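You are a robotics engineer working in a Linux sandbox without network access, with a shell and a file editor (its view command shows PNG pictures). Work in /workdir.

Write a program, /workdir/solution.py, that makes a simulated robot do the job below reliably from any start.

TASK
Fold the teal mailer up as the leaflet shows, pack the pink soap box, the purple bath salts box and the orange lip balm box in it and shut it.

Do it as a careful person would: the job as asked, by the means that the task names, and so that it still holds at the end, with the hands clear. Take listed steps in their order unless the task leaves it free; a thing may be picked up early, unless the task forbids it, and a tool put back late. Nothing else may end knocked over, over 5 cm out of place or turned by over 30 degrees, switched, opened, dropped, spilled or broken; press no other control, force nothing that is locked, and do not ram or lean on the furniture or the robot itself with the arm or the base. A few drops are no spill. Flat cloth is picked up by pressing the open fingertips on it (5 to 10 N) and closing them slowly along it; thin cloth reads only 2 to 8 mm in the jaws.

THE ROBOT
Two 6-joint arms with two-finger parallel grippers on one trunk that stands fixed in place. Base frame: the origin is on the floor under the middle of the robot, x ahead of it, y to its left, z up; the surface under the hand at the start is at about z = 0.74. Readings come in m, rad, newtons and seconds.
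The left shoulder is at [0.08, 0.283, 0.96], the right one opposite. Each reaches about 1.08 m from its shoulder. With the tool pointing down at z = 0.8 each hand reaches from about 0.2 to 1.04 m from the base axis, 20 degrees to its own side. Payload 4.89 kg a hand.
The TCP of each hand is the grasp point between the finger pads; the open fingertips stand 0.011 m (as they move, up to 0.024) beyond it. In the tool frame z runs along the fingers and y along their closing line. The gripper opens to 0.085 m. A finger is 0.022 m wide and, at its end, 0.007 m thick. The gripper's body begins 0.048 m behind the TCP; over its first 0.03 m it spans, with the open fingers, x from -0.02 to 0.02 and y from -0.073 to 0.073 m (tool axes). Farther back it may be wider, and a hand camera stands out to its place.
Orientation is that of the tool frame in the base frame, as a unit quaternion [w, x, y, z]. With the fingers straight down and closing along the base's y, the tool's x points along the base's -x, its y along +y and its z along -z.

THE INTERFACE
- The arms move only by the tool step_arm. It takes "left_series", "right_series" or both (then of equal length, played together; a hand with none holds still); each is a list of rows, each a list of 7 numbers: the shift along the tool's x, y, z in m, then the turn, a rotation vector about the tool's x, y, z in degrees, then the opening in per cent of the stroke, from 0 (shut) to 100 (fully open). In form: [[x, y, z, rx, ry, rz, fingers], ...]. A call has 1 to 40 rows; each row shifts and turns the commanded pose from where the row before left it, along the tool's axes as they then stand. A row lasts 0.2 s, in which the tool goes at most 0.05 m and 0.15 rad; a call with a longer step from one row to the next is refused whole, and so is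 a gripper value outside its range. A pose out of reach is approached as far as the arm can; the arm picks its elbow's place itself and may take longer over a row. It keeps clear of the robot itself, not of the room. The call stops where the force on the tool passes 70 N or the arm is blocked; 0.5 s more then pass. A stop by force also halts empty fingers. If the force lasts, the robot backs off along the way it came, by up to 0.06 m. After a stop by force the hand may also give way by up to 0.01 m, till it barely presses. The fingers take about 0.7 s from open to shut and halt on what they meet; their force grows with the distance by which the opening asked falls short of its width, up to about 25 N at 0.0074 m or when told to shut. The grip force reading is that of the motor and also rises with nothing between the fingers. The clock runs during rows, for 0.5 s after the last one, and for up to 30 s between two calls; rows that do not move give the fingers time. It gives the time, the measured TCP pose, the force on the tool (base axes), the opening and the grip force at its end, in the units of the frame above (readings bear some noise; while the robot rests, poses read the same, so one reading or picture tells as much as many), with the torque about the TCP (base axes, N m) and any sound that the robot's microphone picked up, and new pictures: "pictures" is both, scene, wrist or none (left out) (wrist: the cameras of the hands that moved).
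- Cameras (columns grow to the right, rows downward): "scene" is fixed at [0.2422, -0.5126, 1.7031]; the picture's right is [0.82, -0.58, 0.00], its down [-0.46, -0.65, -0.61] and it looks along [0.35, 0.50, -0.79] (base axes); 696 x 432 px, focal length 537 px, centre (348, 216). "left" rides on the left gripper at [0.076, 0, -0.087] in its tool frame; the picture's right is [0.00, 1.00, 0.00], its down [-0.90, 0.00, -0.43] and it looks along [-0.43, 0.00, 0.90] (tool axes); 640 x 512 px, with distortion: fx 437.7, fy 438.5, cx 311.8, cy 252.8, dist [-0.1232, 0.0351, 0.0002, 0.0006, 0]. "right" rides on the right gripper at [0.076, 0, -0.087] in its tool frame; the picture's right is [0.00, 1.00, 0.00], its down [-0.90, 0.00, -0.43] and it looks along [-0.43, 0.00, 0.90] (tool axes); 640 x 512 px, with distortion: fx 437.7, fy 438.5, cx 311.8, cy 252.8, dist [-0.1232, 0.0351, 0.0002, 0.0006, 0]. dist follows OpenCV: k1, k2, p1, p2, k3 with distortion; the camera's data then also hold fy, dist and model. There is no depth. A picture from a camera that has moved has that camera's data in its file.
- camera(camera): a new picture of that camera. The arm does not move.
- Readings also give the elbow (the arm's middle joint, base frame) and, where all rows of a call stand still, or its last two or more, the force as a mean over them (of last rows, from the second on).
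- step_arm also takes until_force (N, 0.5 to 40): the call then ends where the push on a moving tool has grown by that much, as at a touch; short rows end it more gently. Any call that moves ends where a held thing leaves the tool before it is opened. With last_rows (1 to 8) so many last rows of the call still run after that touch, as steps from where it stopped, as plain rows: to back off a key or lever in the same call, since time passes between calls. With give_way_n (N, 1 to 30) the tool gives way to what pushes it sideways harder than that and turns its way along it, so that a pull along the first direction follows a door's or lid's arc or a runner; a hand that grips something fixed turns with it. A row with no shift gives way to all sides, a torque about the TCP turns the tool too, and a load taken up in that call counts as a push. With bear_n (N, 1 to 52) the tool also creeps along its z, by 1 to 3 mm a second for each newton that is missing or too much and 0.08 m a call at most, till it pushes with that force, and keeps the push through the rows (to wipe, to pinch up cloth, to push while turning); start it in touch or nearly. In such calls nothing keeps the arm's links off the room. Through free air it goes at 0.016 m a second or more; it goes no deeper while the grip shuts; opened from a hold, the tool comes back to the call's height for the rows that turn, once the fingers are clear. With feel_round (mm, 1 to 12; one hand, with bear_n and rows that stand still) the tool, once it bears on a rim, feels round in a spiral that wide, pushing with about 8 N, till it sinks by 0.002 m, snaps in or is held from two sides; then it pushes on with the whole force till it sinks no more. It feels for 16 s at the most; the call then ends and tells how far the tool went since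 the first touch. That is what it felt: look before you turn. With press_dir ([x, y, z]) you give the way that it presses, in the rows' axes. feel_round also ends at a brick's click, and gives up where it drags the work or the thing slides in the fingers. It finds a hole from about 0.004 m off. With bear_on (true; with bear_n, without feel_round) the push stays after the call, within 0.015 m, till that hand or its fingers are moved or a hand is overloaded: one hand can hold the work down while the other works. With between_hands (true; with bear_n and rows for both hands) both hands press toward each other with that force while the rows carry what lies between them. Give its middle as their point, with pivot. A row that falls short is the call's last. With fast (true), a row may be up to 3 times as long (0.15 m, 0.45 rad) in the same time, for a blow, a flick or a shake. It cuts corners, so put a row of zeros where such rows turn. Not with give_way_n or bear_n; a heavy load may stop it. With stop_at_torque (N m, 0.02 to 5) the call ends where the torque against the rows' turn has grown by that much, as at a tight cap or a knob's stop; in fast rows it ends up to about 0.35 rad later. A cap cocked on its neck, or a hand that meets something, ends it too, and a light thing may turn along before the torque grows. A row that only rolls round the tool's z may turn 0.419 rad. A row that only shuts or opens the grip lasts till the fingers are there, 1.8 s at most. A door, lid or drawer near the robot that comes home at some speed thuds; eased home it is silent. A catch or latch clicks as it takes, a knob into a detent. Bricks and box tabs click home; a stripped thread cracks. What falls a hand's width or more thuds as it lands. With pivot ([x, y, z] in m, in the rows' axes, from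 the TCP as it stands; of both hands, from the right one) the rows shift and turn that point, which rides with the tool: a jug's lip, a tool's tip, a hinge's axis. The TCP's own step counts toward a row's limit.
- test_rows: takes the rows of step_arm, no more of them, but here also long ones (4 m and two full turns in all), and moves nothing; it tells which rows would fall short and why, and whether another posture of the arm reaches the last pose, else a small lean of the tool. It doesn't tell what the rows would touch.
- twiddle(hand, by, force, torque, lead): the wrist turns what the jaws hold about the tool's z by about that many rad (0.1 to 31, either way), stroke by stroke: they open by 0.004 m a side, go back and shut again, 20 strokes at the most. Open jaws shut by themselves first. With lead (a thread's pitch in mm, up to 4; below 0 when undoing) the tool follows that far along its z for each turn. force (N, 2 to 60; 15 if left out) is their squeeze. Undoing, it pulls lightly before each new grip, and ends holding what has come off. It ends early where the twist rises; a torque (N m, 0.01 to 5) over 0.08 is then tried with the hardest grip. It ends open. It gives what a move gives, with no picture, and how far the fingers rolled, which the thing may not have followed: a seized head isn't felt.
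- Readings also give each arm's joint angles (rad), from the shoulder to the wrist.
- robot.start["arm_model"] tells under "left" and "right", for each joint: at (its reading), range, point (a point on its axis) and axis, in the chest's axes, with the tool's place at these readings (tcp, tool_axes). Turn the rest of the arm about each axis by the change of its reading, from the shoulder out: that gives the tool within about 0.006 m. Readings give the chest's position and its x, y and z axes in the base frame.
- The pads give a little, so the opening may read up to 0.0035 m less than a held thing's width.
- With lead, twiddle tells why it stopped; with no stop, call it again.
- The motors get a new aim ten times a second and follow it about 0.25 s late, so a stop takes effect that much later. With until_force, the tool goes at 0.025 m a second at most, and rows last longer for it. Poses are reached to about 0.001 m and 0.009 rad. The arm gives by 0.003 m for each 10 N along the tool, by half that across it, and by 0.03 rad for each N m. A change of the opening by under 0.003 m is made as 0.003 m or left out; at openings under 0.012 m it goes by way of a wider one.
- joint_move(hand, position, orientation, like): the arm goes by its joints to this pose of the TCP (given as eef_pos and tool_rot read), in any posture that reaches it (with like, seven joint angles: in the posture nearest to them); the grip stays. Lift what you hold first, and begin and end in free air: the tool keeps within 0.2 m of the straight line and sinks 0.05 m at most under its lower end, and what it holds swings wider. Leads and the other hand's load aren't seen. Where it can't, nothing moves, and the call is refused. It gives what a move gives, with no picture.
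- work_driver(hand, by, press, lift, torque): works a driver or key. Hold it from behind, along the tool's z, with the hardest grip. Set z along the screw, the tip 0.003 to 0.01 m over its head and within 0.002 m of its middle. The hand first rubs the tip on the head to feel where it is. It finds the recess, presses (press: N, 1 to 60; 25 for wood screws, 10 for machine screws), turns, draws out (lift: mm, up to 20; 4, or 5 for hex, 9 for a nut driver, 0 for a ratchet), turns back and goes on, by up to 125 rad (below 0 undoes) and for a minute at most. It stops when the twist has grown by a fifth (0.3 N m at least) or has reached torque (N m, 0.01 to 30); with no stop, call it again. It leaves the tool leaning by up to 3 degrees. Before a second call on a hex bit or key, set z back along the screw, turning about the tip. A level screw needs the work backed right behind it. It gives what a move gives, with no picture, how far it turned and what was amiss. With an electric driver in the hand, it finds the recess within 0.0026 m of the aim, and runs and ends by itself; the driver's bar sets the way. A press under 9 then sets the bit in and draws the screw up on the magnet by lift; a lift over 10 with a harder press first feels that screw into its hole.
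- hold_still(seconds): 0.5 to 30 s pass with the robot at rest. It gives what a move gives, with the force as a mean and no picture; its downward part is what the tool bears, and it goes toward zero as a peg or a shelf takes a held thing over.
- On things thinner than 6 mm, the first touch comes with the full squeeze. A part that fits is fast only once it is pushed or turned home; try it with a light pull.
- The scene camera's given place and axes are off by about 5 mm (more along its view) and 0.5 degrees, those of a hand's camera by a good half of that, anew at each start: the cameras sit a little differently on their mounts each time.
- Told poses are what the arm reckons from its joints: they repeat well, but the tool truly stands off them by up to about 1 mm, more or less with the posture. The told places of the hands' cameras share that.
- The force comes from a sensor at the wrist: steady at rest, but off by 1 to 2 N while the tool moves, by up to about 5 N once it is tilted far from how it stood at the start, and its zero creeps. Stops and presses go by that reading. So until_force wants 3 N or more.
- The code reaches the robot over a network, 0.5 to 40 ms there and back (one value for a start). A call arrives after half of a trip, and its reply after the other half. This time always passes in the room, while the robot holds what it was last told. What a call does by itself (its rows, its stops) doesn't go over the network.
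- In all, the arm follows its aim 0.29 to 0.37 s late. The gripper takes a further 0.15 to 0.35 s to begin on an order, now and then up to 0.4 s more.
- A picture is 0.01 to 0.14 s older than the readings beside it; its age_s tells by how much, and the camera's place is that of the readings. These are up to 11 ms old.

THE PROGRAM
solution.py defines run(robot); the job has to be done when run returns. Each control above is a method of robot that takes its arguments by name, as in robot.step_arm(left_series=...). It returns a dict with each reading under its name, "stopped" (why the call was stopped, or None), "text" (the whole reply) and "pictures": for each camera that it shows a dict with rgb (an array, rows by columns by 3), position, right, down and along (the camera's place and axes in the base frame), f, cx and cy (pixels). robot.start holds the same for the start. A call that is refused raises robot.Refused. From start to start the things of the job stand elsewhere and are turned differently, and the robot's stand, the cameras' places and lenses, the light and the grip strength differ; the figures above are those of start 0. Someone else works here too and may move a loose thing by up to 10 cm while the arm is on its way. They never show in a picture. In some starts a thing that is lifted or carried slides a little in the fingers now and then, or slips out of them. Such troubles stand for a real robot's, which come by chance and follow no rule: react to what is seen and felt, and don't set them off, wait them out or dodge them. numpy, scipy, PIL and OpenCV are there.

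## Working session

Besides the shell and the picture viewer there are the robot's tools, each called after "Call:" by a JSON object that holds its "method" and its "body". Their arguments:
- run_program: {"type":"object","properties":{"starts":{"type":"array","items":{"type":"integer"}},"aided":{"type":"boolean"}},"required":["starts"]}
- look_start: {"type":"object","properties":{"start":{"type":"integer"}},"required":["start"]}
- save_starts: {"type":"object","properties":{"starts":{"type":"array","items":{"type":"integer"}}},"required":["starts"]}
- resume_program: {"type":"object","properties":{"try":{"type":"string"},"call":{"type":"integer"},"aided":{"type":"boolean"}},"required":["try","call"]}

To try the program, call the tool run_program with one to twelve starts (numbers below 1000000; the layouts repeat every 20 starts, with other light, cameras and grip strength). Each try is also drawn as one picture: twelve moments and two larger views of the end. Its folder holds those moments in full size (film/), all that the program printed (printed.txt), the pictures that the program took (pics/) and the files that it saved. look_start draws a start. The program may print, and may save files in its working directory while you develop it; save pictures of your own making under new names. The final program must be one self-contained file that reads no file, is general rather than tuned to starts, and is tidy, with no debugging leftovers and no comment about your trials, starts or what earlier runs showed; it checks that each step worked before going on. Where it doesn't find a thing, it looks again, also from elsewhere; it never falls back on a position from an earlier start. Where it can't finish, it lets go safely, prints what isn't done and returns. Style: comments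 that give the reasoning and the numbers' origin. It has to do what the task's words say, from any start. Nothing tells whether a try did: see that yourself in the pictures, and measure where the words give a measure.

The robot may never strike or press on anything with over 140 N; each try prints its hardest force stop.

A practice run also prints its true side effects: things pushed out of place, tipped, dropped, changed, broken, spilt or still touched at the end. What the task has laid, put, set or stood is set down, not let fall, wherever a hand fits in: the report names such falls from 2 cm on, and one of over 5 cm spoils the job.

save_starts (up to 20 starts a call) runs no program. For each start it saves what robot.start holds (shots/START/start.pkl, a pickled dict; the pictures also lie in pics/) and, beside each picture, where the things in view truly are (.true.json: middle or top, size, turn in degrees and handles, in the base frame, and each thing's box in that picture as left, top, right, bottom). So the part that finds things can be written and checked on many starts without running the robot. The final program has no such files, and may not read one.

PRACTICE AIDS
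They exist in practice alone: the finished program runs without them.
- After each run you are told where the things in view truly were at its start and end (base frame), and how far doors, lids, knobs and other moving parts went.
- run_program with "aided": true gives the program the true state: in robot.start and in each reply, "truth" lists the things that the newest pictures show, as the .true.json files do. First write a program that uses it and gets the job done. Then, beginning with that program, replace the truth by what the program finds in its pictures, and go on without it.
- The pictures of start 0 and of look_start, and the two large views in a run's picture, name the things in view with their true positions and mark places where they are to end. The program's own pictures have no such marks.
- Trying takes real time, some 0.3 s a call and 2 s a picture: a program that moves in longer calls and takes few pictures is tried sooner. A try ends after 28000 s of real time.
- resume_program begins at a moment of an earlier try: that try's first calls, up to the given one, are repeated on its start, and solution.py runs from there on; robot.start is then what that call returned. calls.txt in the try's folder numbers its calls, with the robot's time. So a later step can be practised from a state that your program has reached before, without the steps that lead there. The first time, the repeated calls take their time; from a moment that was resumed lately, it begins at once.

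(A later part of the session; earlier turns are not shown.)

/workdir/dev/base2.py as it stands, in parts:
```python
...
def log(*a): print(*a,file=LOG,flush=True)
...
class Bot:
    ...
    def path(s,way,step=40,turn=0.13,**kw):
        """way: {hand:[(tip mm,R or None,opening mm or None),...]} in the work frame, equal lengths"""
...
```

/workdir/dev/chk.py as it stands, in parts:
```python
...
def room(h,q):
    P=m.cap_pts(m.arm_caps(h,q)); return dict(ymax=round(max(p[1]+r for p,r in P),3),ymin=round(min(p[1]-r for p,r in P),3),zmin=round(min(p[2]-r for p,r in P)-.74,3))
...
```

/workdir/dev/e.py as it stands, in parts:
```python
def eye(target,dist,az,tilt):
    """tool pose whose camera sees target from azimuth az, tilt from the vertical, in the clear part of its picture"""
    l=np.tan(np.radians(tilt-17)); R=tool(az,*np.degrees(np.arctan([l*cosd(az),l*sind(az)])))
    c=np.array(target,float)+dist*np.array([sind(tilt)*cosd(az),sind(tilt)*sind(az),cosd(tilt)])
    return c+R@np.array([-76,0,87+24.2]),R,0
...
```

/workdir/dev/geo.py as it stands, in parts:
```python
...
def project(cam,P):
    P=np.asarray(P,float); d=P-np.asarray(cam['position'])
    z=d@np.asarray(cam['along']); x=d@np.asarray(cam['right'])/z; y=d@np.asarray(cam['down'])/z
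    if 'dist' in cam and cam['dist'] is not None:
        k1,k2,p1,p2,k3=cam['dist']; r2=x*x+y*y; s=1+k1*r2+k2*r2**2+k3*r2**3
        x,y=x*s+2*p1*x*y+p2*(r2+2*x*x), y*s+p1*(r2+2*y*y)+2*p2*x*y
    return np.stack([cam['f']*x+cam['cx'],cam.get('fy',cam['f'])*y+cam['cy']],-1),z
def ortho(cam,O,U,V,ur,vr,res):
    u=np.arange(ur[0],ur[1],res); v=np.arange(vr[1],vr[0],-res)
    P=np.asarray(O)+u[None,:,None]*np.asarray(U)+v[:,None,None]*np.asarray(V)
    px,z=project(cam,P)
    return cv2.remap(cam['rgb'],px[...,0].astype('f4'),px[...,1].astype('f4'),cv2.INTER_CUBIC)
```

View /workdir/view/all.png

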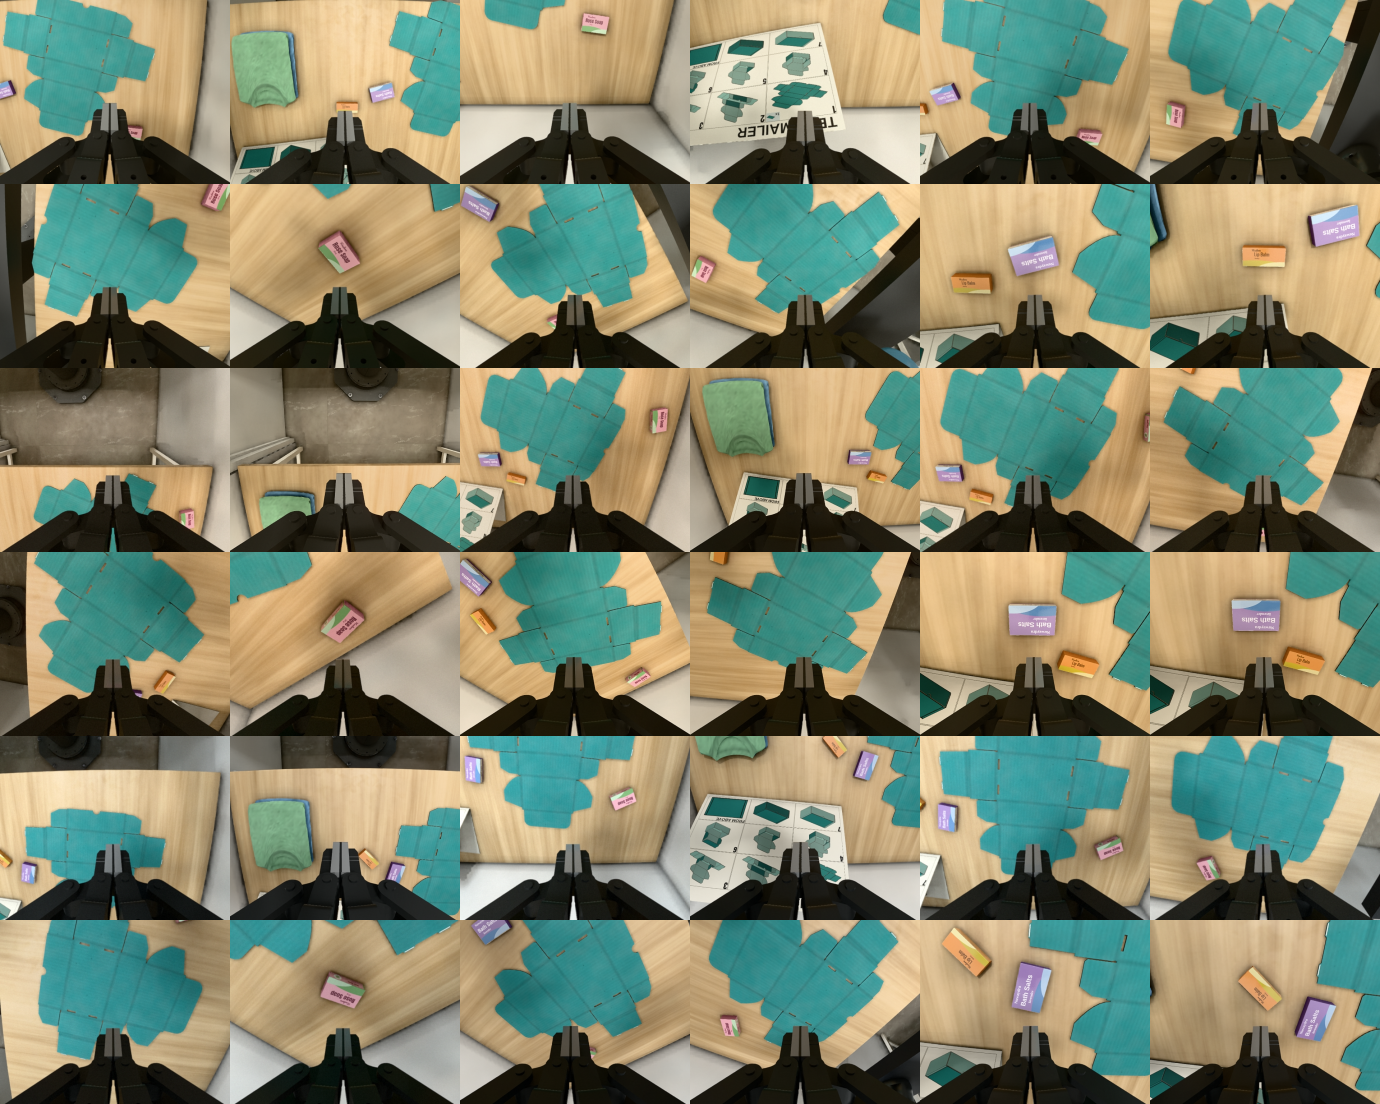

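```bash
cd /workdir; cat > dev/dat.py <<'E'
import cv2,numpy as np,pickle,glob
def load(run):
    D,T=pickle.load(open(glob.glob(f'/workdir/runs/{run}/data.pkl')[0],'rb'))
    for d in D: d['cam']['rgb']=cv2.imdecode(d['cam']['rgb'],1)
    return D,T
E
python3 - <<'E'
import sys; sys.path.insert(0,'dev')
from dat import *; from geo import *
from scipy.spatial.transform import Rotation as Rot
rows=[]
for n in (3,11,15):
    D,T=load(f'053_start{n}'); ims=[]
    for tag,name in(('pink','pink soap box'),('purple','purple bath salts box'),('orange','orange lip balm box')):
        d=[d for d in D if d['tag']==tag][0]; t=T[name]; c=np.array(t['centre']); c[2]+=t['size'][2]/2
        R=Rot.from_euler('z',t['yaw'],degrees=True).as_matrix()
        o=ortho(d['cam'],c,R[:,0],R[:,1],(-.055,.055),(-.04,.04),.0003); ims.append(o[:266,:366])
        hsv=cv2.cvtColor(o,cv2.COLOR_RGB2HSV_FULL).astype(float)*[360/256,1/255,1]
        print(n,tag,'item',np.median(o[95:170,90:280],(0,1)),np.median(hsv[95:170,90:280],(0,1)).round(2),'wood',np.median(o[:15],(0,1)),np.median(hsv[:15],(0,1)).round(2))
    rows.append(np.hstack(ims))
cv2.imwrite('view/all.png',np.vstack(rows)[...,::-1])
E
```

```text
3 pink item [203. 147. 147.] [3.5578e+02 2.8000e-01 2.0300e+02] wood [161. 129.  85.] [ 35.16   0.48 161.  ]
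3 purple item [183. 158. 197.] [2.8266e+02 2.0000e-01 1.9700e+02] wood [190. 159. 111.] [ 36.56   0.41 190.  ]
3 orange item [241. 172. 111.] [ 28.12   0.54 241.  ] wood [223. 190. 140.] [ 36.56   0.37 223.  ]
11 pink item [191. 140. 136.] [ 91.41   0.32 191.  ] wood [175. 139.  92.] [ 33.75   0.47 175.  ]
11 purple item [185. 152. 185.] [2.9953e+02 1.8000e-01 1.8600e+02] wood [179. 145.  97.] [ 35.16   0.46 179.  ]
11 orange item [226. 148.  67.] [ 30.94   0.71 226.  ] wood [195. 157. 107.] [ 33.75   0.45 195.  ]
15 pink item [188. 146. 155.] [3.4453e+02 2.5000e-01 1.8800e+02] wood [156. 132.  95.] [ 36.56   0.4  156.  ]
15 purple item [162. 145. 191.] [2.7281e+02 2.5000e-01 1.9100e+02] wood [178. 151. 114.] [ 35.16   0.36 178.  ]
15 orange item [227. 162. 103.] [ 26.72   0.53 227.  ] wood [171. 147. 110.] [ 36.56   0.35 171.  ]
```

View /workdir/view/all.png

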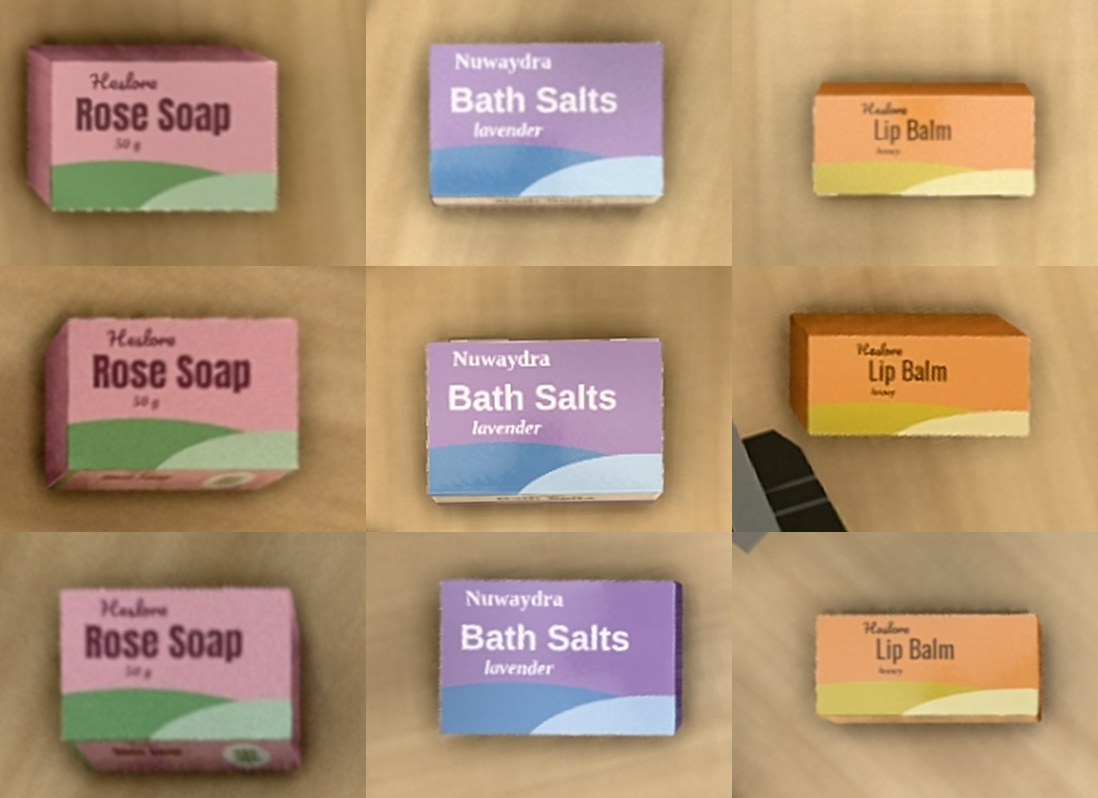

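```bash
cd /workdir; mkdir -p src
cat > src/1_head.py <<'E'
"""Fold the teal mailer, pack the three small boxes in it and shut it.

The mailer is modelled as a tree of flat panels on hinges. After every step both hand cameras
look at it, the model is fitted to the pictures, and the step is repeated unless its hinge
stands as it should. One hand always holds the light mailer while the other one folds.

Lengths are in mm and angles in degrees. The room frame is the base frame with z = 0 on the
table. The mailer's frame has its origin under the middle of the floor panel, u to the mailer's
right and v toward the lid.
"""
from collections import namedtuple

import cv2
import numpy as np
from scipy.spatial.transform import Rotation

TABLE = 740.0                      # height of the table top in the base frame
LEFT, RIGHT = 'left', 'right'
SIDE = {LEFT: -1, RIGHT: 1}        # sign of u on a hand's own side of the mailer
OTHER = {LEFT: RIGHT, RIGHT: LEFT}
U, V, Z = np.eye(3)


class Blocked(Exception):
    """A move ended early: something was in the way, or the pose was out of reach."""


class GiveUp(Exception):
    """A step did not work in several attempts."""


# ------------------------------------------------------------------ small geometry

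def sin(a):
    return np.sin(np.radians(a))


def cos(a):
    return np.cos(np.radians(a))


def bearing(d):
    return np.degrees(np.arctan2(d[1], d[0]))


def nearest(a, b, period):
    """The angle a, shifted by whole periods to lie closest to b."""
    return b + (a - b + period / 2) % period - period / 2


def unit(v):
    return v / np.maximum(np.linalg.norm(v, axis=-1, keepdims=True), 1e-9)


def turn(axis, angle):
    return cv2.Rodrigues(np.radians(angle) * np.asarray(axis, float))[0]


def steps(a, b, size):
    """Values from a (left out) to b, no further apart than size."""
    return np.linspace(a, b, int(np.ceil(abs(b - a) / size)) + 1)[1:]


def grid(*axes):
    return np.stack(np.meshgrid(*axes, indexing='ij'), -1).reshape(-1, len(axes))


E
cat > src/2_model.py <<'E'
# ------------------------------------------------------------------ the mailer and the boxes
# All sizes were measured in rectified hand-camera pictures of the flat blank and of the boxes.

CARD = 3.0                         # thickness; the hinges lie in the middle of the card
Panel = namedtuple('Panel', 'parent hinge outward outline')
Item = namedtuple('Item', 'length width height tint')

# tint: log(red/green) and log(blue/green) of a box's main colour, less those of the table's wood
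ITEMS = {'purple bath salts box': Item(70, 46, 18, (-0.03, 0.55)),
         'orange lip balm box': Item(66, 30, 18, (0.20, -0.25)),
         'pink soap box': Item(70, 46, 20, (0.11, 0.38))}


def make_panels():
    """The panels of the flat blank, parents first; outlines run anticlockwise."""
    def both(half):
        return half + [(-u, v) for u, v in half[::-1]]

    panels = {
        'floor': Panel(None, None, None, both([(93.3, -56.5), (93.3, 56.5)])),
        'front wall': Panel('floor', 56.5, -V, both([(4, -111), (11, -121.5), (90, -121.5), (90, -56.5)])),
        'back wall': Panel('floor', 56.5, V, both([(90, 56.5), (90, 121.5)])),
        'lid': Panel('back wall', 121.5, V, both([(82, 121.5), (82, 231)])),
        'flap': Panel('lid', 231, V, both([(77.5, 231), (77.5, 268), (75.8, 276.4), (71, 283.5),
                                           (64, 288.3), (55.5, 290)]))}
    ear = [(90, 60), (139, 60), (142.5, 64), (142.5, 103.7), (117, 118), (90, 119.5)]
    wing = [(82, 124), (92, 125.5), (102, 130), (112, 138), (124, 151), (138, 171), (138, 204.6), (82, 224.5)]
    for side, s in SIDE.items():
        for name, parent, outline in (
                ('outer wall', 'floor', [(93.3, -58), (158.3, -58), (158.3, 58), (93.3, 58)]),
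                ('wall top', side + ' outer wall', [(158.3, -54), (165.2, -54), (165.2, 54), (158.3, 54)]),
                ('inner wall', side + ' wall top', [(165.2, -54), (228.7, -51), (228.7, 51), (165.2, 54)]),
                ('back ear', 'back wall', ear),
                ('front ear', 'front wall', [(u, -v) for u, v in ear[::-1]]),
                ('wing', 'lid', wing)):
            panels[f'{side} {name}'] = Panel(parent, min(u for u, _ in outline), s * U,
                                             [(s * u, v) for u, v in outline[::s]])
    return panels


PANELS = make_panels()
NAMES = list(PANELS)
HINGES = NAMES[1:]
MAP_ORIGIN = np.array([250, 140])  # where the mailer's origin lies in PANEL_MAP
PANEL_MAP = np.full((450, 500), -1, np.int16)   # the flat blank at 1 mm a cell: index of the panel
for _index, _panel in enumerate(PANELS.values()):
    cv2.fillPoly(PANEL_MAP, [np.int32((_panel.outline + MAP_ORIGIN) * 8)], _index, shift=3)


def panel_at(flat):
    column, row = np.rint(np.clip(flat[..., :2] + MAP_ORIGIN, 0, (499, 449))).astype(int).T
    return PANEL_MAP[row, column].T


def outline_samples(spacing=5):
    """Points along all outlines: panel, place, direction, and the hinge they lie on (0: a cut edge)."""
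    rows = []
    for index, panel in enumerate(PANELS.values()):
        corners = np.c_[panel.outline, np.full(len(panel.outline), CARD / 2)]
        for a, b in zip(corners, np.roll(corners, -1, 0)):
            count, along = max(1, int(np.linalg.norm(b - a) / spacing)), unit(b - a)
            for place in a + np.outer((np.arange(count) + 0.5) / count, b - a):
                beyond = panel_at(place + 1.5 * np.cross(along, Z))
                joined = beyond >= 0 and (PANELS[NAMES[beyond]].parent == NAMES[index]
                                          or panel.parent == NAMES[beyond])
                rows.append((index, place, along, max(index, beyond) if joined else 0))
    return [np.array(column) for column in zip(*rows)]


EDGE_PANEL, EDGE_PLACE, EDGE_ALONG, EDGE_HINGE = outline_samples()
SPOT_PLACE = grid(np.arange(-240, 241, 20), np.arange(-110, 291, 20), [CARD / 2])
SPOT_PLACE = SPOT_PLACE[panel_at(SPOT_PLACE) >= 0]      # points spread evenly over the card
SPOT_PANEL = panel_at(SPOT_PLACE)


def panel_frames(state):
    """Rotation and shift that take each panel from the flat blank to its place in the room."""
    turns, shifts = [turn(Z, state['yaw'])], [np.array([state['x'], state['y'], 0.0])]
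    for name in HINGES:
        panel = PANELS[name]
        parent = NAMES.index(panel.parent)
        fold = turn((panel.outward[1], -panel.outward[0], 0), state[name])
        hinge = panel.hinge * panel.outward + CARD / 2 * Z
        turns.append(turns[parent] @ fold)
        shifts.append(turns[parent] @ (hinge - fold @ hinge) + shifts[parent])
    return np.array(turns), np.array(shifts)


def folded(frames, panels, flat):
    """Places in the room of points of the flat blank."""
    return np.einsum('nij,nj->ni', frames[0][panels], flat) + frames[1][panels]


def behind_card(frames, eye, points, own=-1):
    """Which points a panel (other than their own) hides from the eye."""
    turns, shifts = frames
    start = np.einsum('kji,kj->ki', turns, eye - shifts)[:, None]
    way = (points - eye) @ turns
    share = (CARD / 2 - start[..., 2]) / np.where(np.abs(way[..., 2]) < 1e-6, 1e-6, way[..., 2])
    index = np.arange(len(NAMES))[:, None]
    hit = panel_at(start + share[..., None] * way) == index
    return (hit & (share > 0) & (share < 1) & (index != own)).any(0)


E
python3 - <<'E'
import sys; sys.path.insert(0,'dev')
from dat import *
acc=np.zeros((512,640))
for n in (3,11,15):
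    D,T=load(f'053_start{n}')
    for h in('left','right'):
        C=[d['cam'] for d in D if d['name']==h and d['tag']!='start']; c=C[0]
        m=(np.max([x['rgb'][...,0] for x in C],0)<150)&(np.max([x['rgb'][...,1].astype(int)-x['rgb'][...,0] for x in C],0)<40); m[:250]=0
        m=cv2.morphologyEx(m.astype('u1'),cv2.MORPH_OPEN,np.ones((3,3)))
        s=438/c['f']; acc=np.maximum(acc,cv2.warpAffine(m,np.float32([[s,0,320-s*c['cx']],[0,s,256-s*c['cy']]]),(640,512)))
        print(c['f'],c['cx'],c['cy'],c['dist'][:2],end='; ')
print([(round((x-320)/438,2),round((np.argmax(acc[:,x]>0)-256)/438,2)) for x in range(10,640,15)])
E
```

```text
437.7 311.8 252.8 [-0.1232  0.0351]; 437.7 311.8 252.8 [-0.1232  0.0351]; 437.7 311.8 252.8 [-0.1232  0.0351]; 437.7 311.8 252.8 [-0.1232  0.0351]; 437.7 311.8 252.8 [-0.1232  0.0351]; 437.7 311.8 252.8 [-0.1232  0.0351]; [(-0.71, np.float64(0.54)), (-0.67, np.float64(0.52)), (-0.64, np.float64(0.49)), (-0.61, np.float64(0.47)), (-0.57, np.float64(0.45)), (-0.54, np.float64(0.43)), (-0.5, np.float64(0.41)), (-0.47, np.float64(0.39)), (-0.43, np.float64(0.37)), (-0.4, np.float64(0.34)), (-0.37, np.float64(0.32)), (-0.33, np.float64(0.3)), (-0.3, np.float64(0.29)), (-0.26, np.float64(0.3)), (-0.23, np.float64(0.32)), (-0.19, np.float64(0.31)), (-0.16, np.float64(0.29)), (-0.13, np.float64(0.18)), (-0.09, np.float64(0.12)), (-0.06, np.float64(0.08)), (-0.02, np.float64(0.08)), (0.01, np.float64(0.08)), (0.05, np.float64(0.09)), (0.08, np.float64(0.13)), (0.11, np.float64(0.15)), (0.15, np.float64(0.3)), (0.18, np.float64(0.32)), (0.22, np.float64(0.3)), (0.25, np.float64(0.29)), (0.29, np.float64(0.29)), (0.32, np.float64(0.31)), (0.35, np.float64(0.33)), (0.39, np.float64(0.36)), (0.42, np.float64(0.38)), (0.46, np.float64(0.4)), (0.49,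 np.float64(0.42)), (0.53, np.float64(0.44)), (0.56, np.float64(0.46)), (0.59, np.float64(0.48)), (0.63, np.float64(0.51)), (0.66, np.float64(0.53)), (0.7, np.float64(0.55))]
```

```bash
cd /workdir; cat > src/3_vision.py <<'E'
# ------------------------------------------------------------------ pictures
# A state is a dict of numbers: 'x', 'y', 'yaw', an angle for each hinge, and under (hand, 0..5)
# the shift and turn by which that hand's camera sits off its told place.

MOUNT_SPREAD = {(hand, k): 3.0 if k < 3 else 0.3 for hand in SIDE for k in range(6)}   # as told


class View:
    """One picture of a hand camera, taken with the fingers shut."""

    def __init__(self, hand, picture):
        self.hand = hand
        self.eye = np.asarray(picture['position']) * 1000 - TABLE * Z
        self.axes = np.column_stack([picture[k] for k in ('right', 'down', 'along')])
        self.focal = np.array([picture['f'], picture.get('fy', picture['f'])])
        self.centre = np.array([picture['cx'], picture['cy']])
        self.dist = picture.get('dist', np.zeros(5))
        rgb = cv2.GaussianBlur(picture['rgb'].astype(np.float32), (0, 0), 0.8)
        red, green, blue = np.moveaxis(rgb, -1, 0)
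        self.log = np.log(rgb + 8)
        self.tint = self.log[..., [0, 2]] - self.log[..., [1]]

        # The own gripper covers the picture below this line (in focal lengths from the centre).
        rows, columns = np.indices(red.shape)
        self.clear = (rows - self.centre[1]) / self.focal[1] < np.interp(
            np.abs(columns - self.centre[0]) / self.focal[0], [0.1, 0.17, 0.32, 0.8], [0.05, 0.26, 0.26, 0.57])
        self.clear[:2] = self.clear[:, :2] = self.clear[:, -2:] = False

        # Ratios of the colours hold in light and shade: the card reads over 0.5, wood about -0.35.
        self.tealness = np.clip((np.minimum(green, blue) - red) / (np.maximum(green, blue) + 6), -0.3, 0.6)
        self.teal = (self.tealness > 0.33) & (np.abs(self.tint[..., 1]) < 0.28) & self.clear
        # Dull or dark places may be the other hand, and say nothing about what lies behind it.
        dull = (np.ptp(rgb, axis=-1) < 0.15 * rgb.max(-1) + 5) | (rgb.max(-1) < 50)
        self.vote = np.where(self.teal, 1, np.where(dull | ~self.clear, 0, -1)).astype(np.float32)

        # Most of the bright, warm pixels are the table; all other tints are taken against it.
        warm = self.clear & (self.tint[..., 0] > 0.08) & (self.tint[..., 1] < -0.15) & (red > 90)
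        enough = warm.sum() > 2000
        self.tint -= np.median(self.tint[warm], 0) if enough else np.float32((0.2, -0.35))
        self.light = self.log[..., 0] - (np.median(self.log[warm][:, 0]) if enough else np.log(190))
        self.wood = (self.clear & (np.abs(self.tint[..., 0]) < 0.09) & (np.abs(self.tint[..., 1]) < 0.15)
                     & (self.light > -0.55))

    def pose(self, state):
        mount = np.array([state[self.hand, k] for k in range(6)])
        return self.eye + self.axes @ mount[:3], self.axes @ turn(mount[3:], 1)

    def project(self, points, state):
        eye, axes = self.pose(state)
        seen = (points - eye) @ axes
        x, y = np.moveaxis(np.clip(seen[..., :2] / np.maximum(seen[..., 2:], 1), -1.5, 1.5), -1, 0)
        k1, k2, p1, p2, k3 = self.dist
        r2 = x * x + y * y
        scale = 1 + r2 * (k1 + r2 * (k2 + r2 * k3))
        return self.centre + self.focal * np.stack([x * scale + 2 * p1 * x * y + p2 * (r2 + 2 * x * x),
                                                    y * scale + 2 * p2 * x * y + p1 * (r2 + 2 * y * y)], -1)

    @staticmethod
    def pick(image, pixels):
        """The image's values at the nearest pixels, or at its border for those outside."""
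        index = np.rint(np.clip(pixels, 0, (image.shape[1] - 1, image.shape[0] - 1))).astype(int)
        return image[index[..., 1], index[..., 0]]

    def crossings(self, points, along, state, offsets, on_card):
        """Look across edges. Gives their pixels, their inward normals, and for each of the offsets
        along the normal how much the picture looks like such an edge there (0 to 1)."""
        pixels = self.project(points, state)
        tangent = unit(self.project(points + along, state) - pixels)
        normal = tangent[:, ::-1] * (1, -1)
        places = np.float32(pixels[:, None] + offsets[:, None] * normal[:, None])

        def slope(image):
            return sum(sign * cv2.remap(image, np.float32(places + (sign * normal + aside * tangent)[:, None]),
                                        None, cv2.INTER_LINEAR, borderMode=cv2.BORDER_REPLICATE)
                       for sign in (1, -1) for aside in (-1.5, 0, 1.5)) / 3

        if on_card:     # either the teal begins there, or one teal face meets a lighter or darker one
            teal_there = self.pick(self.tealness, places + 2 * normal[:, None]) > 0.2
            strength = np.maximum(slope(self.tealness), 0) + 0.6 * np.abs(slope(self.log)[..., 1]) * teal_there
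        else:
            strength = np.linalg.norm(slope(self.log), axis=-1)
        return pixels, normal, strength / (strength + 0.15) * self.pick(self.clear, places)


def fit_edges(state, spread, views, outline, on_card, reaches):
    """Adjust the numbers named in spread (with how far off each may be) till the outline lies on the
    edges in the pictures. Each round searches a shorter way (reaches, in pixels) across the edges."""
    names, sigma = list(spread), np.array(list(spread.values()), float)
    start, change = dict(state), np.zeros(len(spread))

    def changed(by):
        return {**start, **{name: start[name] + d for name, d in zip(names, by * sigma)}}

    for reach in reaches:
        state, offsets, matches, weights = changed(change), np.linspace(-reach, reach, 8 * reach + 1), [], []
        for view in views:
            place, along = outline(state, view.pose(state)[0])
            if len(along):
                pixels, normal, strength = view.crossings(place(state), along, state, offsets, on_card)
                best = np.argmax(strength * (1 - 0.15 * (offsets / reach) ** 2), 1)
                matches.append((view, place, pixels + offsets[best, None] * normal, normal))
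                weights.append(np.clip(strength.max(1) - 0.15, 0, 1) * (np.abs(offsets[best]) < reach))
        if not matches:
            break

        def misses(by):
            trial = changed(by)
            return np.concatenate([((view.project(place(trial), trial) - target) * normal).sum(1)
                                   for view, place, target, normal in matches])

        miss = misses(change)
        slopes = np.column_stack([(misses(change + 0.01 * e) - miss) / 0.01 for e in np.eye(len(names))])
        step = np.zeros(len(names))
        for tolerance in (reach / 2, reach / 3, reach / 4, reach / 4):    # wrong matches lose their say
            weight = np.concatenate(weights) / (1 + ((miss + slopes @ step) / tolerance) ** 2) ** 2
            step = -np.linalg.solve(slopes.T * weight @ slopes + np.eye(len(names)),
                                    slopes.T * weight @ miss + change)
        change += step
    return changed(change)


# ------------------------------------------------------------------ finding the mailer

def mailer_outline(state, eye, among=True):
    """The edges of the card that the eye sees, on the faces that are turned toward it."""
    frames = panel_frames(state)
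    middle = folded(frames, EDGE_PANEL, EDGE_PLACE)
    facing = np.sign(((eye - middle) * frames[0][EDGE_PANEL, :, 2]).sum(1))
    flat = EDGE_PLACE + facing[:, None] * CARD / 2 * Z
    bend = np.array([0] + [state[name] for name in HINGES])[EDGE_HINGE]
    shows = among & ((EDGE_HINGE == 0) | (facing * bend < -30))     # a crease shows from its outside
    shows[shows] = ~behind_card(frames, eye, folded(frames, EDGE_PANEL, flat)[shows], EDGE_PANEL[shows])
    panels, flat = EDGE_PANEL[shows], flat[shows]
    along = np.einsum('nij,nj->ni', frames[0][panels], EDGE_ALONG[shows]) * facing[shows, None]
    return (lambda trial: folded(panel_frames(trial), panels, flat)), along


def search_pose(state, views, span, spin):
    """The pose within span (mm) and spin (degrees) that puts most of the card on teal pixels."""
    spots = folded(panel_frames({**state, 'x': 0, 'y': 0, 'yaw': 0}), SPOT_PANEL, SPOT_PLACE)
    best = np.array([[state['x'], state['y'], state['yaw']]])
    for pitch, every, keep in ((24, 4, 6), (8, 2, 2), (3, 1, 1)):
        shifts, spins = (np.arange(-round(a), round(a) + 1) for a in (span / pitch, 3 * spin / pitch))
        poses = (best[:, None] + grid(shifts, shifts, spins / 3) * pitch).reshape(-1, 3)
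        scores = []
        for yaw in np.unique(poses[:, 2]):
            same = poses[poses[:, 2] == yaw]
            points = (same * (1, 1, 0))[:, None] + spots[::every] @ turn(Z, yaw).T
            votes = sum(view.pick(view.vote, view.project(points, state)) for view in views)
            scores.append(np.c_[same, votes.sum(1)])
        scores = np.vstack(scores)
        best, span, spin = scores[np.argsort(-scores[:, 3])[:keep], :3], pitch, pitch / 3
    return {**state, **dict(zip(('x', 'y', 'yaw'), best[0]))}


def on_teal(state, views):
    """The share of the card that falls on teal pixels: low if the model is not where the mailer is."""
    spots = folded(panel_frames(state), SPOT_PANEL, SPOT_PLACE)
    votes = np.concatenate([view.pick(view.vote, view.project(spots, state)) for view in views])
    return (votes > 0).sum() / max((votes != 0).sum(), 60)


POSE_SPREAD = {'x': 10, 'y': 10, 'yaw': 5}


# ------------------------------------------------------------------ finding the boxes

def item_edges(item, spacing=4):
    """Points on a box's top rim and on its foot: place, direction, and the side's outward normal."""
    rows = []
    for out, reach, half in ((U, item.length, item.width), (V, item.width, item.length)):
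        for sign in (1, -1):
            along = np.cross(Z, sign * out)
            for s in np.arange(-half / 2 + 3, half / 2 - 2, spacing):
                place = sign * out * reach / 2 + s * along
                rows += [(place + item.height * Z, along, 0 * Z), (place, along, sign * out)]
    return [np.array(column) for column in zip(*rows)]


def find_item(item, views, state, around, span):
    """Pose ('x', 'y', 'z' of its foot, 'yaw') of a box within span of a place, or None."""
    masks = [np.float32((np.abs((view.tint - item.tint) / (0.11, 0.24)).max(-1) < 1)
                        & view.clear & ~view.wood & (view.light > -0.55)) for view in views]
    card = panel_frames(state)

    # First the patch of its colour, seen at the height of its top.
    ticks = np.arange(-span, span + 1, 3.0)
    cells = grid(around[0] + ticks, around[1] + ticks, [item.height])
    cover = np.zeros(len(cells))
    for view, mask in zip(views, masks):
        patch = view.pick(mask, view.project(cells, state)).reshape(len(ticks), -1)
        cover += cv2.GaussianBlur(patch, (0, 0), 3.5).ravel()
        if view is views[0] or cover.max() > peak:
            peak = cover.max()
    if cover.max() < 0.25:
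        return None
    middle = cells[np.argmax(cover)] * (1, 1, 0)

    # Then the rectangle of its top, which has to have edges all round and that colour within.
    place, along, outward = item_edges(item)
    rim = ~outward.any(1)
    inside = grid(*(np.linspace(-0.42, 0.42, 6) * size for size in item[:2]), [item.height])
    shifts = middle + grid(np.arange(-20, 21, 2.0), np.arange(-20, 21, 2.0), [0])
    best = (-1, None)
    for yaw in range(0, 180, 5):
        axes, score = turn(Z, yaw), np.zeros(len(shifts))
        for view, mask in zip(views, masks):
            def values(image, points):
                return view.pick(image, view.project(shifts[:, None] + points @ axes.T, state))
            across = 2 * np.cross(along[rim], Z)
            jump = np.linalg.norm(values(view.log, place[rim] + across) - values(view.log, place[rim] - across), axis=-1)
            score += (jump / (jump + 0.25) * values(view.clear, place[rim])).mean(1) + 0.7 * values(mask, inside).mean(1)
        if score.max() > best[0]:
            best = score.max(), dict(zip('xyz', shifts[np.argmax(score)]), yaw=yaw)

    def outline(pose, eye):
        def placed(trial, points=place):
            return points @ turn(Z, trial['yaw']).T + (trial['x'], trial['y'], trial['z'])
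        axes = turn(Z, pose['yaw'])
        shows = rim | ((unit(eye - placed(pose)) * (outward @ axes.T)).sum(1) > 0.15)
        shows &= ~behind_card(card, eye, placed(pose) + 2 * CARD * Z * ~rim[:, None])
        return (lambda trial: placed(trial, place[shows])), along[shows] @ axes.T

    pose = fit_edges({**state, **best[1]}, {'x': 5, 'y': 5, 'z': 1, 'yaw': 5}, views, outline, False, (5, 3, 2))
    return {key: pose[key] for key in ('x', 'y', 'z', 'yaw')}


E
cat > dev/lib.py <<'E'
import sys,glob,time; sys.path.insert(0,'/workdir/dev')
for f in sorted(glob.glob('/workdir/src/[1-3]_*.py')): exec(compile(open(f).read(),f,'exec'))
from dat import load
np.set_printoptions(precision=1,suppress=True,linewidth=200)
def blank(): return {'x':600,'y':150,'yaw':0,**dict.fromkeys(HINGES,0.),**dict.fromkeys(MOUNT_SPREAD,0.)}
def draw(view,state,rgb,col=(255,0,255),scale=1):
    im=cv2.resize(rgb,None,fx=scale,fy=scale); place,_=mailer_outline(state,view.pose(state)[0])
    for p in view.project(place(state),state): cv2.circle(im,tuple(np.int32(((p+.5)*scale-.5)*8).tolist()),6,col,-1,cv2.LINE_AA,3)
    return im[...,::-1]
E
cat > /tmp/t.py <<'E'
exec(open('/workdir/dev/lib.py').read())
ims=[]
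for n in (3,11,15):
    D,T=load(f'053_start{n}'); D=[d for d in D if d['tag']!='start']
    for d in D: d['v']=View(d['name'],d['cam'])
    S=[d['v'] for d in D if d['tag'][0]=='s']; C=[d['v'] for d in D if d['tag'][0]=='c']
    t=time.time(); s=search_pose(blank(),S,340,180); t1=time.time()-t; m=T['teal mailer']; f=lambda s:np.array([s['x']-m['centre'][0]*1e3,s['y']-m['centre'][1]*1e3,nearest(s['yaw']-m['yaw'],0,360)])
    print(n,'coarse',f(s),round(t1,1),on_teal(s,S))
    t=time.time(); s=fit_edges(s,{**POSE_SPREAD,**MOUNT_SPREAD},S,mailer_outline,True,(10,6,3,2)); print(' survey',f(s),round(time.time()-t,1),on_teal(s,S))
    for k,it in ITEMS.items():
        t=time.time(); p=find_item(it,S,s,(650,50),600); q=T[k]; print('  ',k[:6],p and np.array([p['x']-q['centre'][0]*1e3,p['y']-q['centre'][1]*1e3,p['z'],nearest(p['yaw']-q['yaw'],0,180)]),round(time.time()-t,1))
    s=fit_edges({**s,**dict.fromkeys(MOUNT_SPREAD,0.)},{**POSE_SPREAD,**MOUNT_SPREAD},S+C,mailer_outline,True,(12,8,5,3,2,2)); print(' calib',f(s),np.array([s[k] for k in MOUNT_SPREAD]))
    for v in C: print('   single',v.hand,f(fit_edges(s,POSE_SPREAD,[v],mailer_outline,True,(4,2,2))))
    for (k,it),tag in zip(ITEMS.items(),('purple','orange','pink')):
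        q=T[k]; p=find_item(it,[d['v'] for d in D if d['tag']==tag],s,np.array(q['centre'])*1e3+20,130); print('  ',k[:6],p and np.array([p['x']-q['centre'][0]*1e3,p['y']-q['centre'][1]*1e3,p['z'],nearest(p['yaw']-q['yaw'],0,180)]))
    ims.append(draw(C[0],s,D[4]['cam']['rgb'],scale=2)[:700])
cv2.imwrite('/workdir/view/all.png',ims[1])
E
python3 /tmp/t.py
```

```text
3 coarse [-7.  -9.   1.3] 1.0 0.9419475655430711
 survey [ 0.1 -1.4  0.1] 0.2 0.9457943925233645
   purple [ 0.6 -1.1  0.4  0.3] 1.3
   orange None 0.1
   pink s [ 0.2 -0.6  0.2 -0.1] 1.3
 calib [ 0.5 -0.5  0.1] [ 0.9  2.8 -3.9 -0.4  0.4  0.2 -2.1 -1.2 -0.6  0.2  0.1  0.1]
   single left [ 0.3 -0.7  0.1]
   single left [ 0.3 -0.6  0.1]
   single left [ 0.6 -0.6  0.1]
   single right [0.6 0.7 0. ]
   single right [1.3 0.3 0. ]
   purple [ 1.7  0.4 -0.1  0.3]
   orange [ 1.3  0.6  0.2 -0.3]
   pink s [ 1.1  0.1 -0.  -0.1]
11 coarse [-3.  8.  0.] 1.1 0.9476635514018692
 survey [-0.9  2.3  0.4] 0.2 0.9437148217636022
   purple [-1.2  1.9  0.2  0.5] 1.3
   orange [-0.1  1.2 -0.  -0.5] 1.0
   pink s [ 133.5 -547.1   -1.    78.2] 1.2
 calib [-1.3  1.7  0.3] [-0.1 -0.4 -3.8 -0.1  0.  -0.  -1.1  4.   3.1 -0.2 -0.1  0. ]
   single left [-1.2  1.4  0.2]
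   single left [-1.3  1.9  0.3]
   single left [-1.2  1.9  0.3]
   single right [-1.   1.5  0.3]
   single right [-2.1  1.7  0.4]
   purple [ 0.2 -0.   0.4  1. ]
   orange [ 1.4  0.1 -0.2 -0.2]
   pink s [-0.9  1.4 -0.1  0.2]
15 coarse [-2.   2.  -0.7] 0.9 0.9835466179159049
 survey [-1.8 -0.5 -0.4] 0.2 0.9732620320855615
   purple [-1.3 -0.8  0.4 -0.2] 1.1
   orange [-0.8 -0.8  0.1 -0.2] 0.9
   pink s [-102.5 -444.6   -1.    50.6] 1.0
 calib [-1.3  1.4 -0.4] [ 0.2 -0.8 -4.6 -0.1 -0.1  0.2  1.2  3.2  3.9  0.2  0.2  0. ]
   single left [-1.4  1.7 -0.4]
   single left [-1.1  1.8 -0.4]
   single left [-1.3  1.6 -0.4]
   single right [-1.2  1.1 -0.4]
   single right [-1.5  0.8 -0.4]
   purple [ 0.2  0.3  0.2 -0.2]
   orange [ 0.8 -0.3 -0.1  0.4]
   pink s [-1.1  1.1  0.1  0.2]
```

View /workdir/view/all.png

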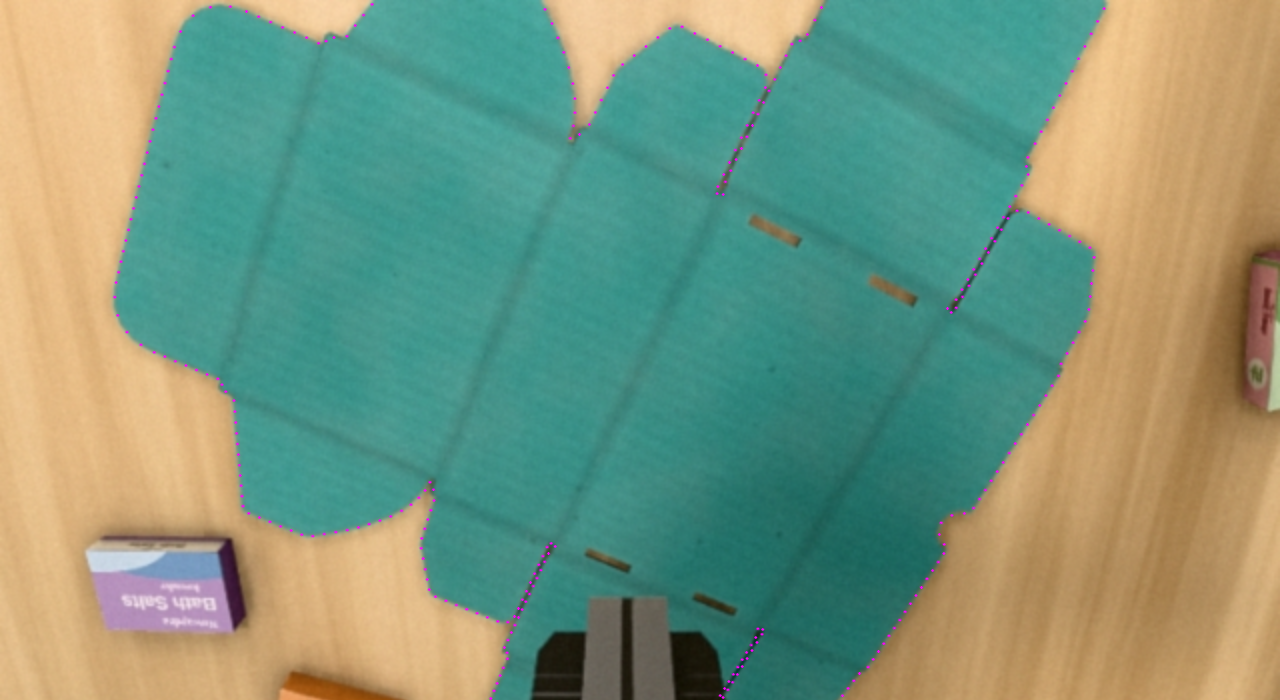

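```bash
cd /workdir; cat > /tmp/t.py <<'E'
exec(open('/workdir/dev/lib.py').read())
import pickle,json
s=blank(); out={k:[] for k in list(ITEMS)+['teal','wood']}; pts=[]
cams=[]
for n in range(20):
    st=pickle.load(open(f'/workdir/shots/{n}/start.pkl','rb'))
    for c,p in st['pictures'].items():
        cams.append((c,p,{t['name']:t for t in json.load(open(f'/workdir/shots/{n}/pics/000_{c}.true.json'))['things']}))
for n in (3,11,15):
    D,T=load(f'053_start{n}'); cams+=[(d['name'],d['cam'],T) for d in D if d['tag']!='start']
for c,p,T in cams:
    v=View('left',p)
    if c=='scene': continue
    for k,it in ITEMS.items():
        if k not in T: continue
        t=T[k]; P=grid(np.linspace(-.35,.35,12)*it.length,np.linspace(0,.35,6)*it.width,[it.height/2])@turn(Z,t['yaw']).T+np.array(t['centre'])*1e3-TABLE*Z
        px=v.project(P,s)
        if v.pick(v.clear,px).all(): out[k].append([*np.median(v.pick(v.tint,px),0),np.median(v.pick(v.light,px))])
    m=(v.tealness>.3)&v.clear
    if m.sum()>5000:
        r,g,b=p['rgb'][m].astype(float).T; out['teal'].append([*np.percentile((np.minimum(g,b)-r)/(np.maximum(g,b)+6),[5,50]),*np.percentile(v.log[m][:,2]-v.log[m][:,1],[5,50,95])])
    if v.wood.sum()>5000: out['wood'].append([*np.median((v.log[...,[0,2]]-v.log[...,[1]])[v.wood],0),*v.tint[v.wood].std(0),np.median(p['rgb'][v.wood][:,0])])
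np.set_printoptions(precision=2)
for k,v in out.items(): print(k,len(v)); print(np.percentile(v,[0,10,50,90,100],axis=0).T)
E
python3 /tmp/t.py
```

```text
purple bath salts box 29
[[-0.03 -0.02 -0.01  0.01  0.03]
 [-0.26  0.47  0.52  0.55  0.55]
 [-1.72 -0.18 -0.12 -0.05  0.04]]
orange lip balm box 23
[[ 0.16  0.17  0.2   0.24  0.24]
 [-0.44 -0.37 -0.16 -0.08 -0.05]
 [-0.29  0.    0.08  0.14  0.18]]
pink soap box 19
[[ 0.1   0.12  0.15  0.18  0.2 ]
 [ 0.32  0.33  0.36  0.38  0.38]
 [-0.09 -0.04  0.09  0.12  0.14]]
teal 76
[[ 0.33  0.4   0.45  0.53  0.55]
 [ 0.42  0.46  0.5   0.59  0.64]
 [-0.24 -0.12 -0.06  0.    0.06]
 [-0.12 -0.08 -0.05  0.02  0.06]
 [-0.1  -0.07 -0.03  0.02  0.26]]
wood 76
[[  0.1    0.12   0.16   0.2    0.22]
 [ -0.38  -0.35  -0.31  -0.24  -0.17]
 [  0.01   0.01   0.02   0.02   0.05]
 [  0.02   0.02   0.03   0.05   0.08]
 [145.   190.   208.5  225.   237.  ]]
```

```bash
cd /workdir; python3 - <<'E'
s=open('src/2_model.py').read()
s=s.replace("""# tint: log(red/green) and log(blue/green) of a box's main colour, less those of the table's wood
ITEMS = {'purple bath salts box': Item(70, 46, 18, (-0.03, 0.55)),
         'orange lip balm box': Item(66, 30, 18, (0.20, -0.25)),
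         'pink soap box': Item(70, 46, 20, (0.11, 0.38))}""","""# tint: least and greatest [log(red/green), log(blue/green)] of a box's main colour, less the wood's
ITEMS = {'purple bath salts box': Item(70, 46, 18, ((-0.08, 0.42), (0.07, 0.75))),
         'orange lip balm box': Item(66, 30, 18, ((0.12, -0.65), (0.36, 0.06))),
         'pink soap box': Item(70, 46, 20, ((0.07, 0.22), (0.30, 0.46)))}""")
open('src/2_model.py','w').write(s)
s=open('src/3_vision.py').read()
a=s.index("        # Ratios of the colours"); b=s.index("    def pose(self")
s=s[:a]+'''        # Ratios of the colours hold in light and shade: the card reads 0.4 to 0.8, wood about -0.3.
        self.tealness = np.clip((np.minimum(green, blue) - red) / (np.maximum(green, blue) + 6), -0.3, 0.6)
        self.teal = (self.tealness > 0.25) & (np.abs(self.tint[..., 1] + 0.05) < 0.22) & self.clear
        # Dull or dark places may be the other hand, and say nothing about what lies behind it.
        dull = (np.ptp(rgb, axis=-1) < 0.15 * rgb.max(-1) + 5) | (rgb.max(-1) < 50)
        self.vote = np.where(self.teal, 1, np.where(dull | ~self.clear, 0, -1)).astype(np.float32)

        # The table is the warmest large thing in view. Taking tint and brightness against it
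        # removes the colour cast and the exposure.
        warmth = (red - blue) * self.clear
        table = warmth >= 0.75 * np.percentile(warmth, 97)
        self.tint -= np.median(self.tint[table], 0)
        self.lit = self.clear & (self.log[..., 0] > np.median(self.log[table][:, 0]) - 0.55)
        self.wood = self.lit & (np.abs(self.tint[..., 0]) < 0.09) & (np.abs(self.tint[..., 1]) < 0.13)

'''+s[b:]
a=s.index("    masks = [np.float32"); b=s.index("    middle = cells[")
s=s[:a]+'''    masks = [np.float32(((view.tint > item.tint[0]) & (view.tint < item.tint[1])).all(-1) & view.lit)
             for view in views]
    card = panel_frames(state)

    # First the patch of its colour, seen at the height of its top.
    ticks = np.arange(-span, span + 1, 3.0)
    cells = grid(around[0] + ticks, around[1] + ticks, [item.height])
    patches = [view.pick(mask, view.project(cells, state)) for view, mask in zip(views, masks)]
    cover = cv2.GaussianBlur(np.max(patches, 0).reshape(len(ticks), -1), (0, 0), 3.5)
    if cover.max() < 0.3:
        return None
'''+s[b:]
s+='''# ------------------------------------------------------------------ the table

class Table:
    """Where the table ends, and how far each place on it is from anything that is not to be moved."""
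    X, Y = np.arange(150, 1200, 5.0), np.arange(-700, 800, 5.0)

    def __init__(self, views, state, boxes):
        cells = grid(self.X, self.Y, [0])
        shape = len(self.X), len(self.Y)
        wood = np.any([view.pick(view.wood, view.project(cells, state)) for view in views], 0)
        wood = cv2.morphologyEx(np.uint8(wood).reshape(shape), cv2.MORPH_OPEN, np.ones((5, 5)))
        # The blank and the boxes, with their shadows, lie on table as well.
        flat = (cells - (state['x'], state['y'], 0)) @ turn(Z, state['yaw'])
        covered = cv2.dilate(np.uint8(panel_at(flat) >= 0).reshape(shape), np.ones((7, 7)))
        for pose in boxes:
            covered |= (np.hypot(cells[:, 0] - pose['x'], cells[:, 1] - pose['y']) < 65).reshape(shape)
        labels = cv2.connectedComponents(wood | covered)[1]
        free = labels == np.argmax(np.bincount(labels[covered > 0]))
        wood = free & (wood > 0)

        self.front = np.percentile(self.X[wood.argmax(0)[wood.any(0)]], 30)
        self.wall = np.percentile(self.Y[::-1][wood[:, ::-1].argmax(1)[wood.any(1)]], 70)
        # Before the front edge there is air: the blank may hang over it, the fingers pass.
        free |= (self.X < self.front + 20)[:, None]
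        free &= self.Y < self.wall
        self.room = 5 * cv2.distanceTransform(np.uint8(free), cv2.DIST_L2, 5)

    def clearance(self, points):
        return View.pick(self.room, (points[..., 1::-1] - (self.Y[0], self.X[0])) / 5)


'''
open('src/3_vision.py','w').write(s)
E
cat > /tmp/t.py <<'E'
exec(open('/workdir/dev/lib.py').read())
ims=[]
for n in (3,11,15):
    D,T=load(f'053_start{n}'); D=[d for d in D if d['tag']!='start']
    for d in D: d['v']=View(d['name'],d['cam'])
    S=[d['v'] for d in D if d['tag'][0]=='s']
    s=search_pose(blank(),S,340,180); s=fit_edges(s,{**POSE_SPREAD,**MOUNT_SPREAD},S,mailer_outline,True,(10,6,3,2)); B=[]
    for k,it in ITEMS.items():
        p=find_item(it,S,s,(650,50),600); q=T[k]; print('  ',k[:6],p and np.array([p['x']-q['centre'][0]*1e3,p['y']-q['centre'][1]*1e3,p['z'],nearest(p['yaw']-q['yaw'],0,180)])); B+=[p] if p else []
    t=Table(S,s,B); print(t.front,t.wall,on_teal(s,S)); ims.append(np.uint8(np.where(t.room>0,np.clip(60+t.room*2,0,255),0))[::-1,::-1])
cv2.imwrite('/workdir/view/all.png',np.hstack(ims))
E
python3 /tmp/t.py
```

```text
   purple [ 0.5 -0.8  0.2  0.2]
   orange None
   pink s [ 0.2 -0.2  0.2 -0.1]
205.0 585.0 0.9606741573033708
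   purple [-1.3  1.9  0.2  0.6]
   orange [-0.2  1.3  0.  -0.5]
   pink s [-1.   2.5  0.2  0.3]
495.0 640.0 0.9530956848030019
   purple [-1.3 -0.9  0.5 -0.3]
   orange [-0.8 -0.9  0.2  0.2]
   pink s [-1.6 -1.2  0.1  0.3]
300.0 635.0 0.982174688057041
```

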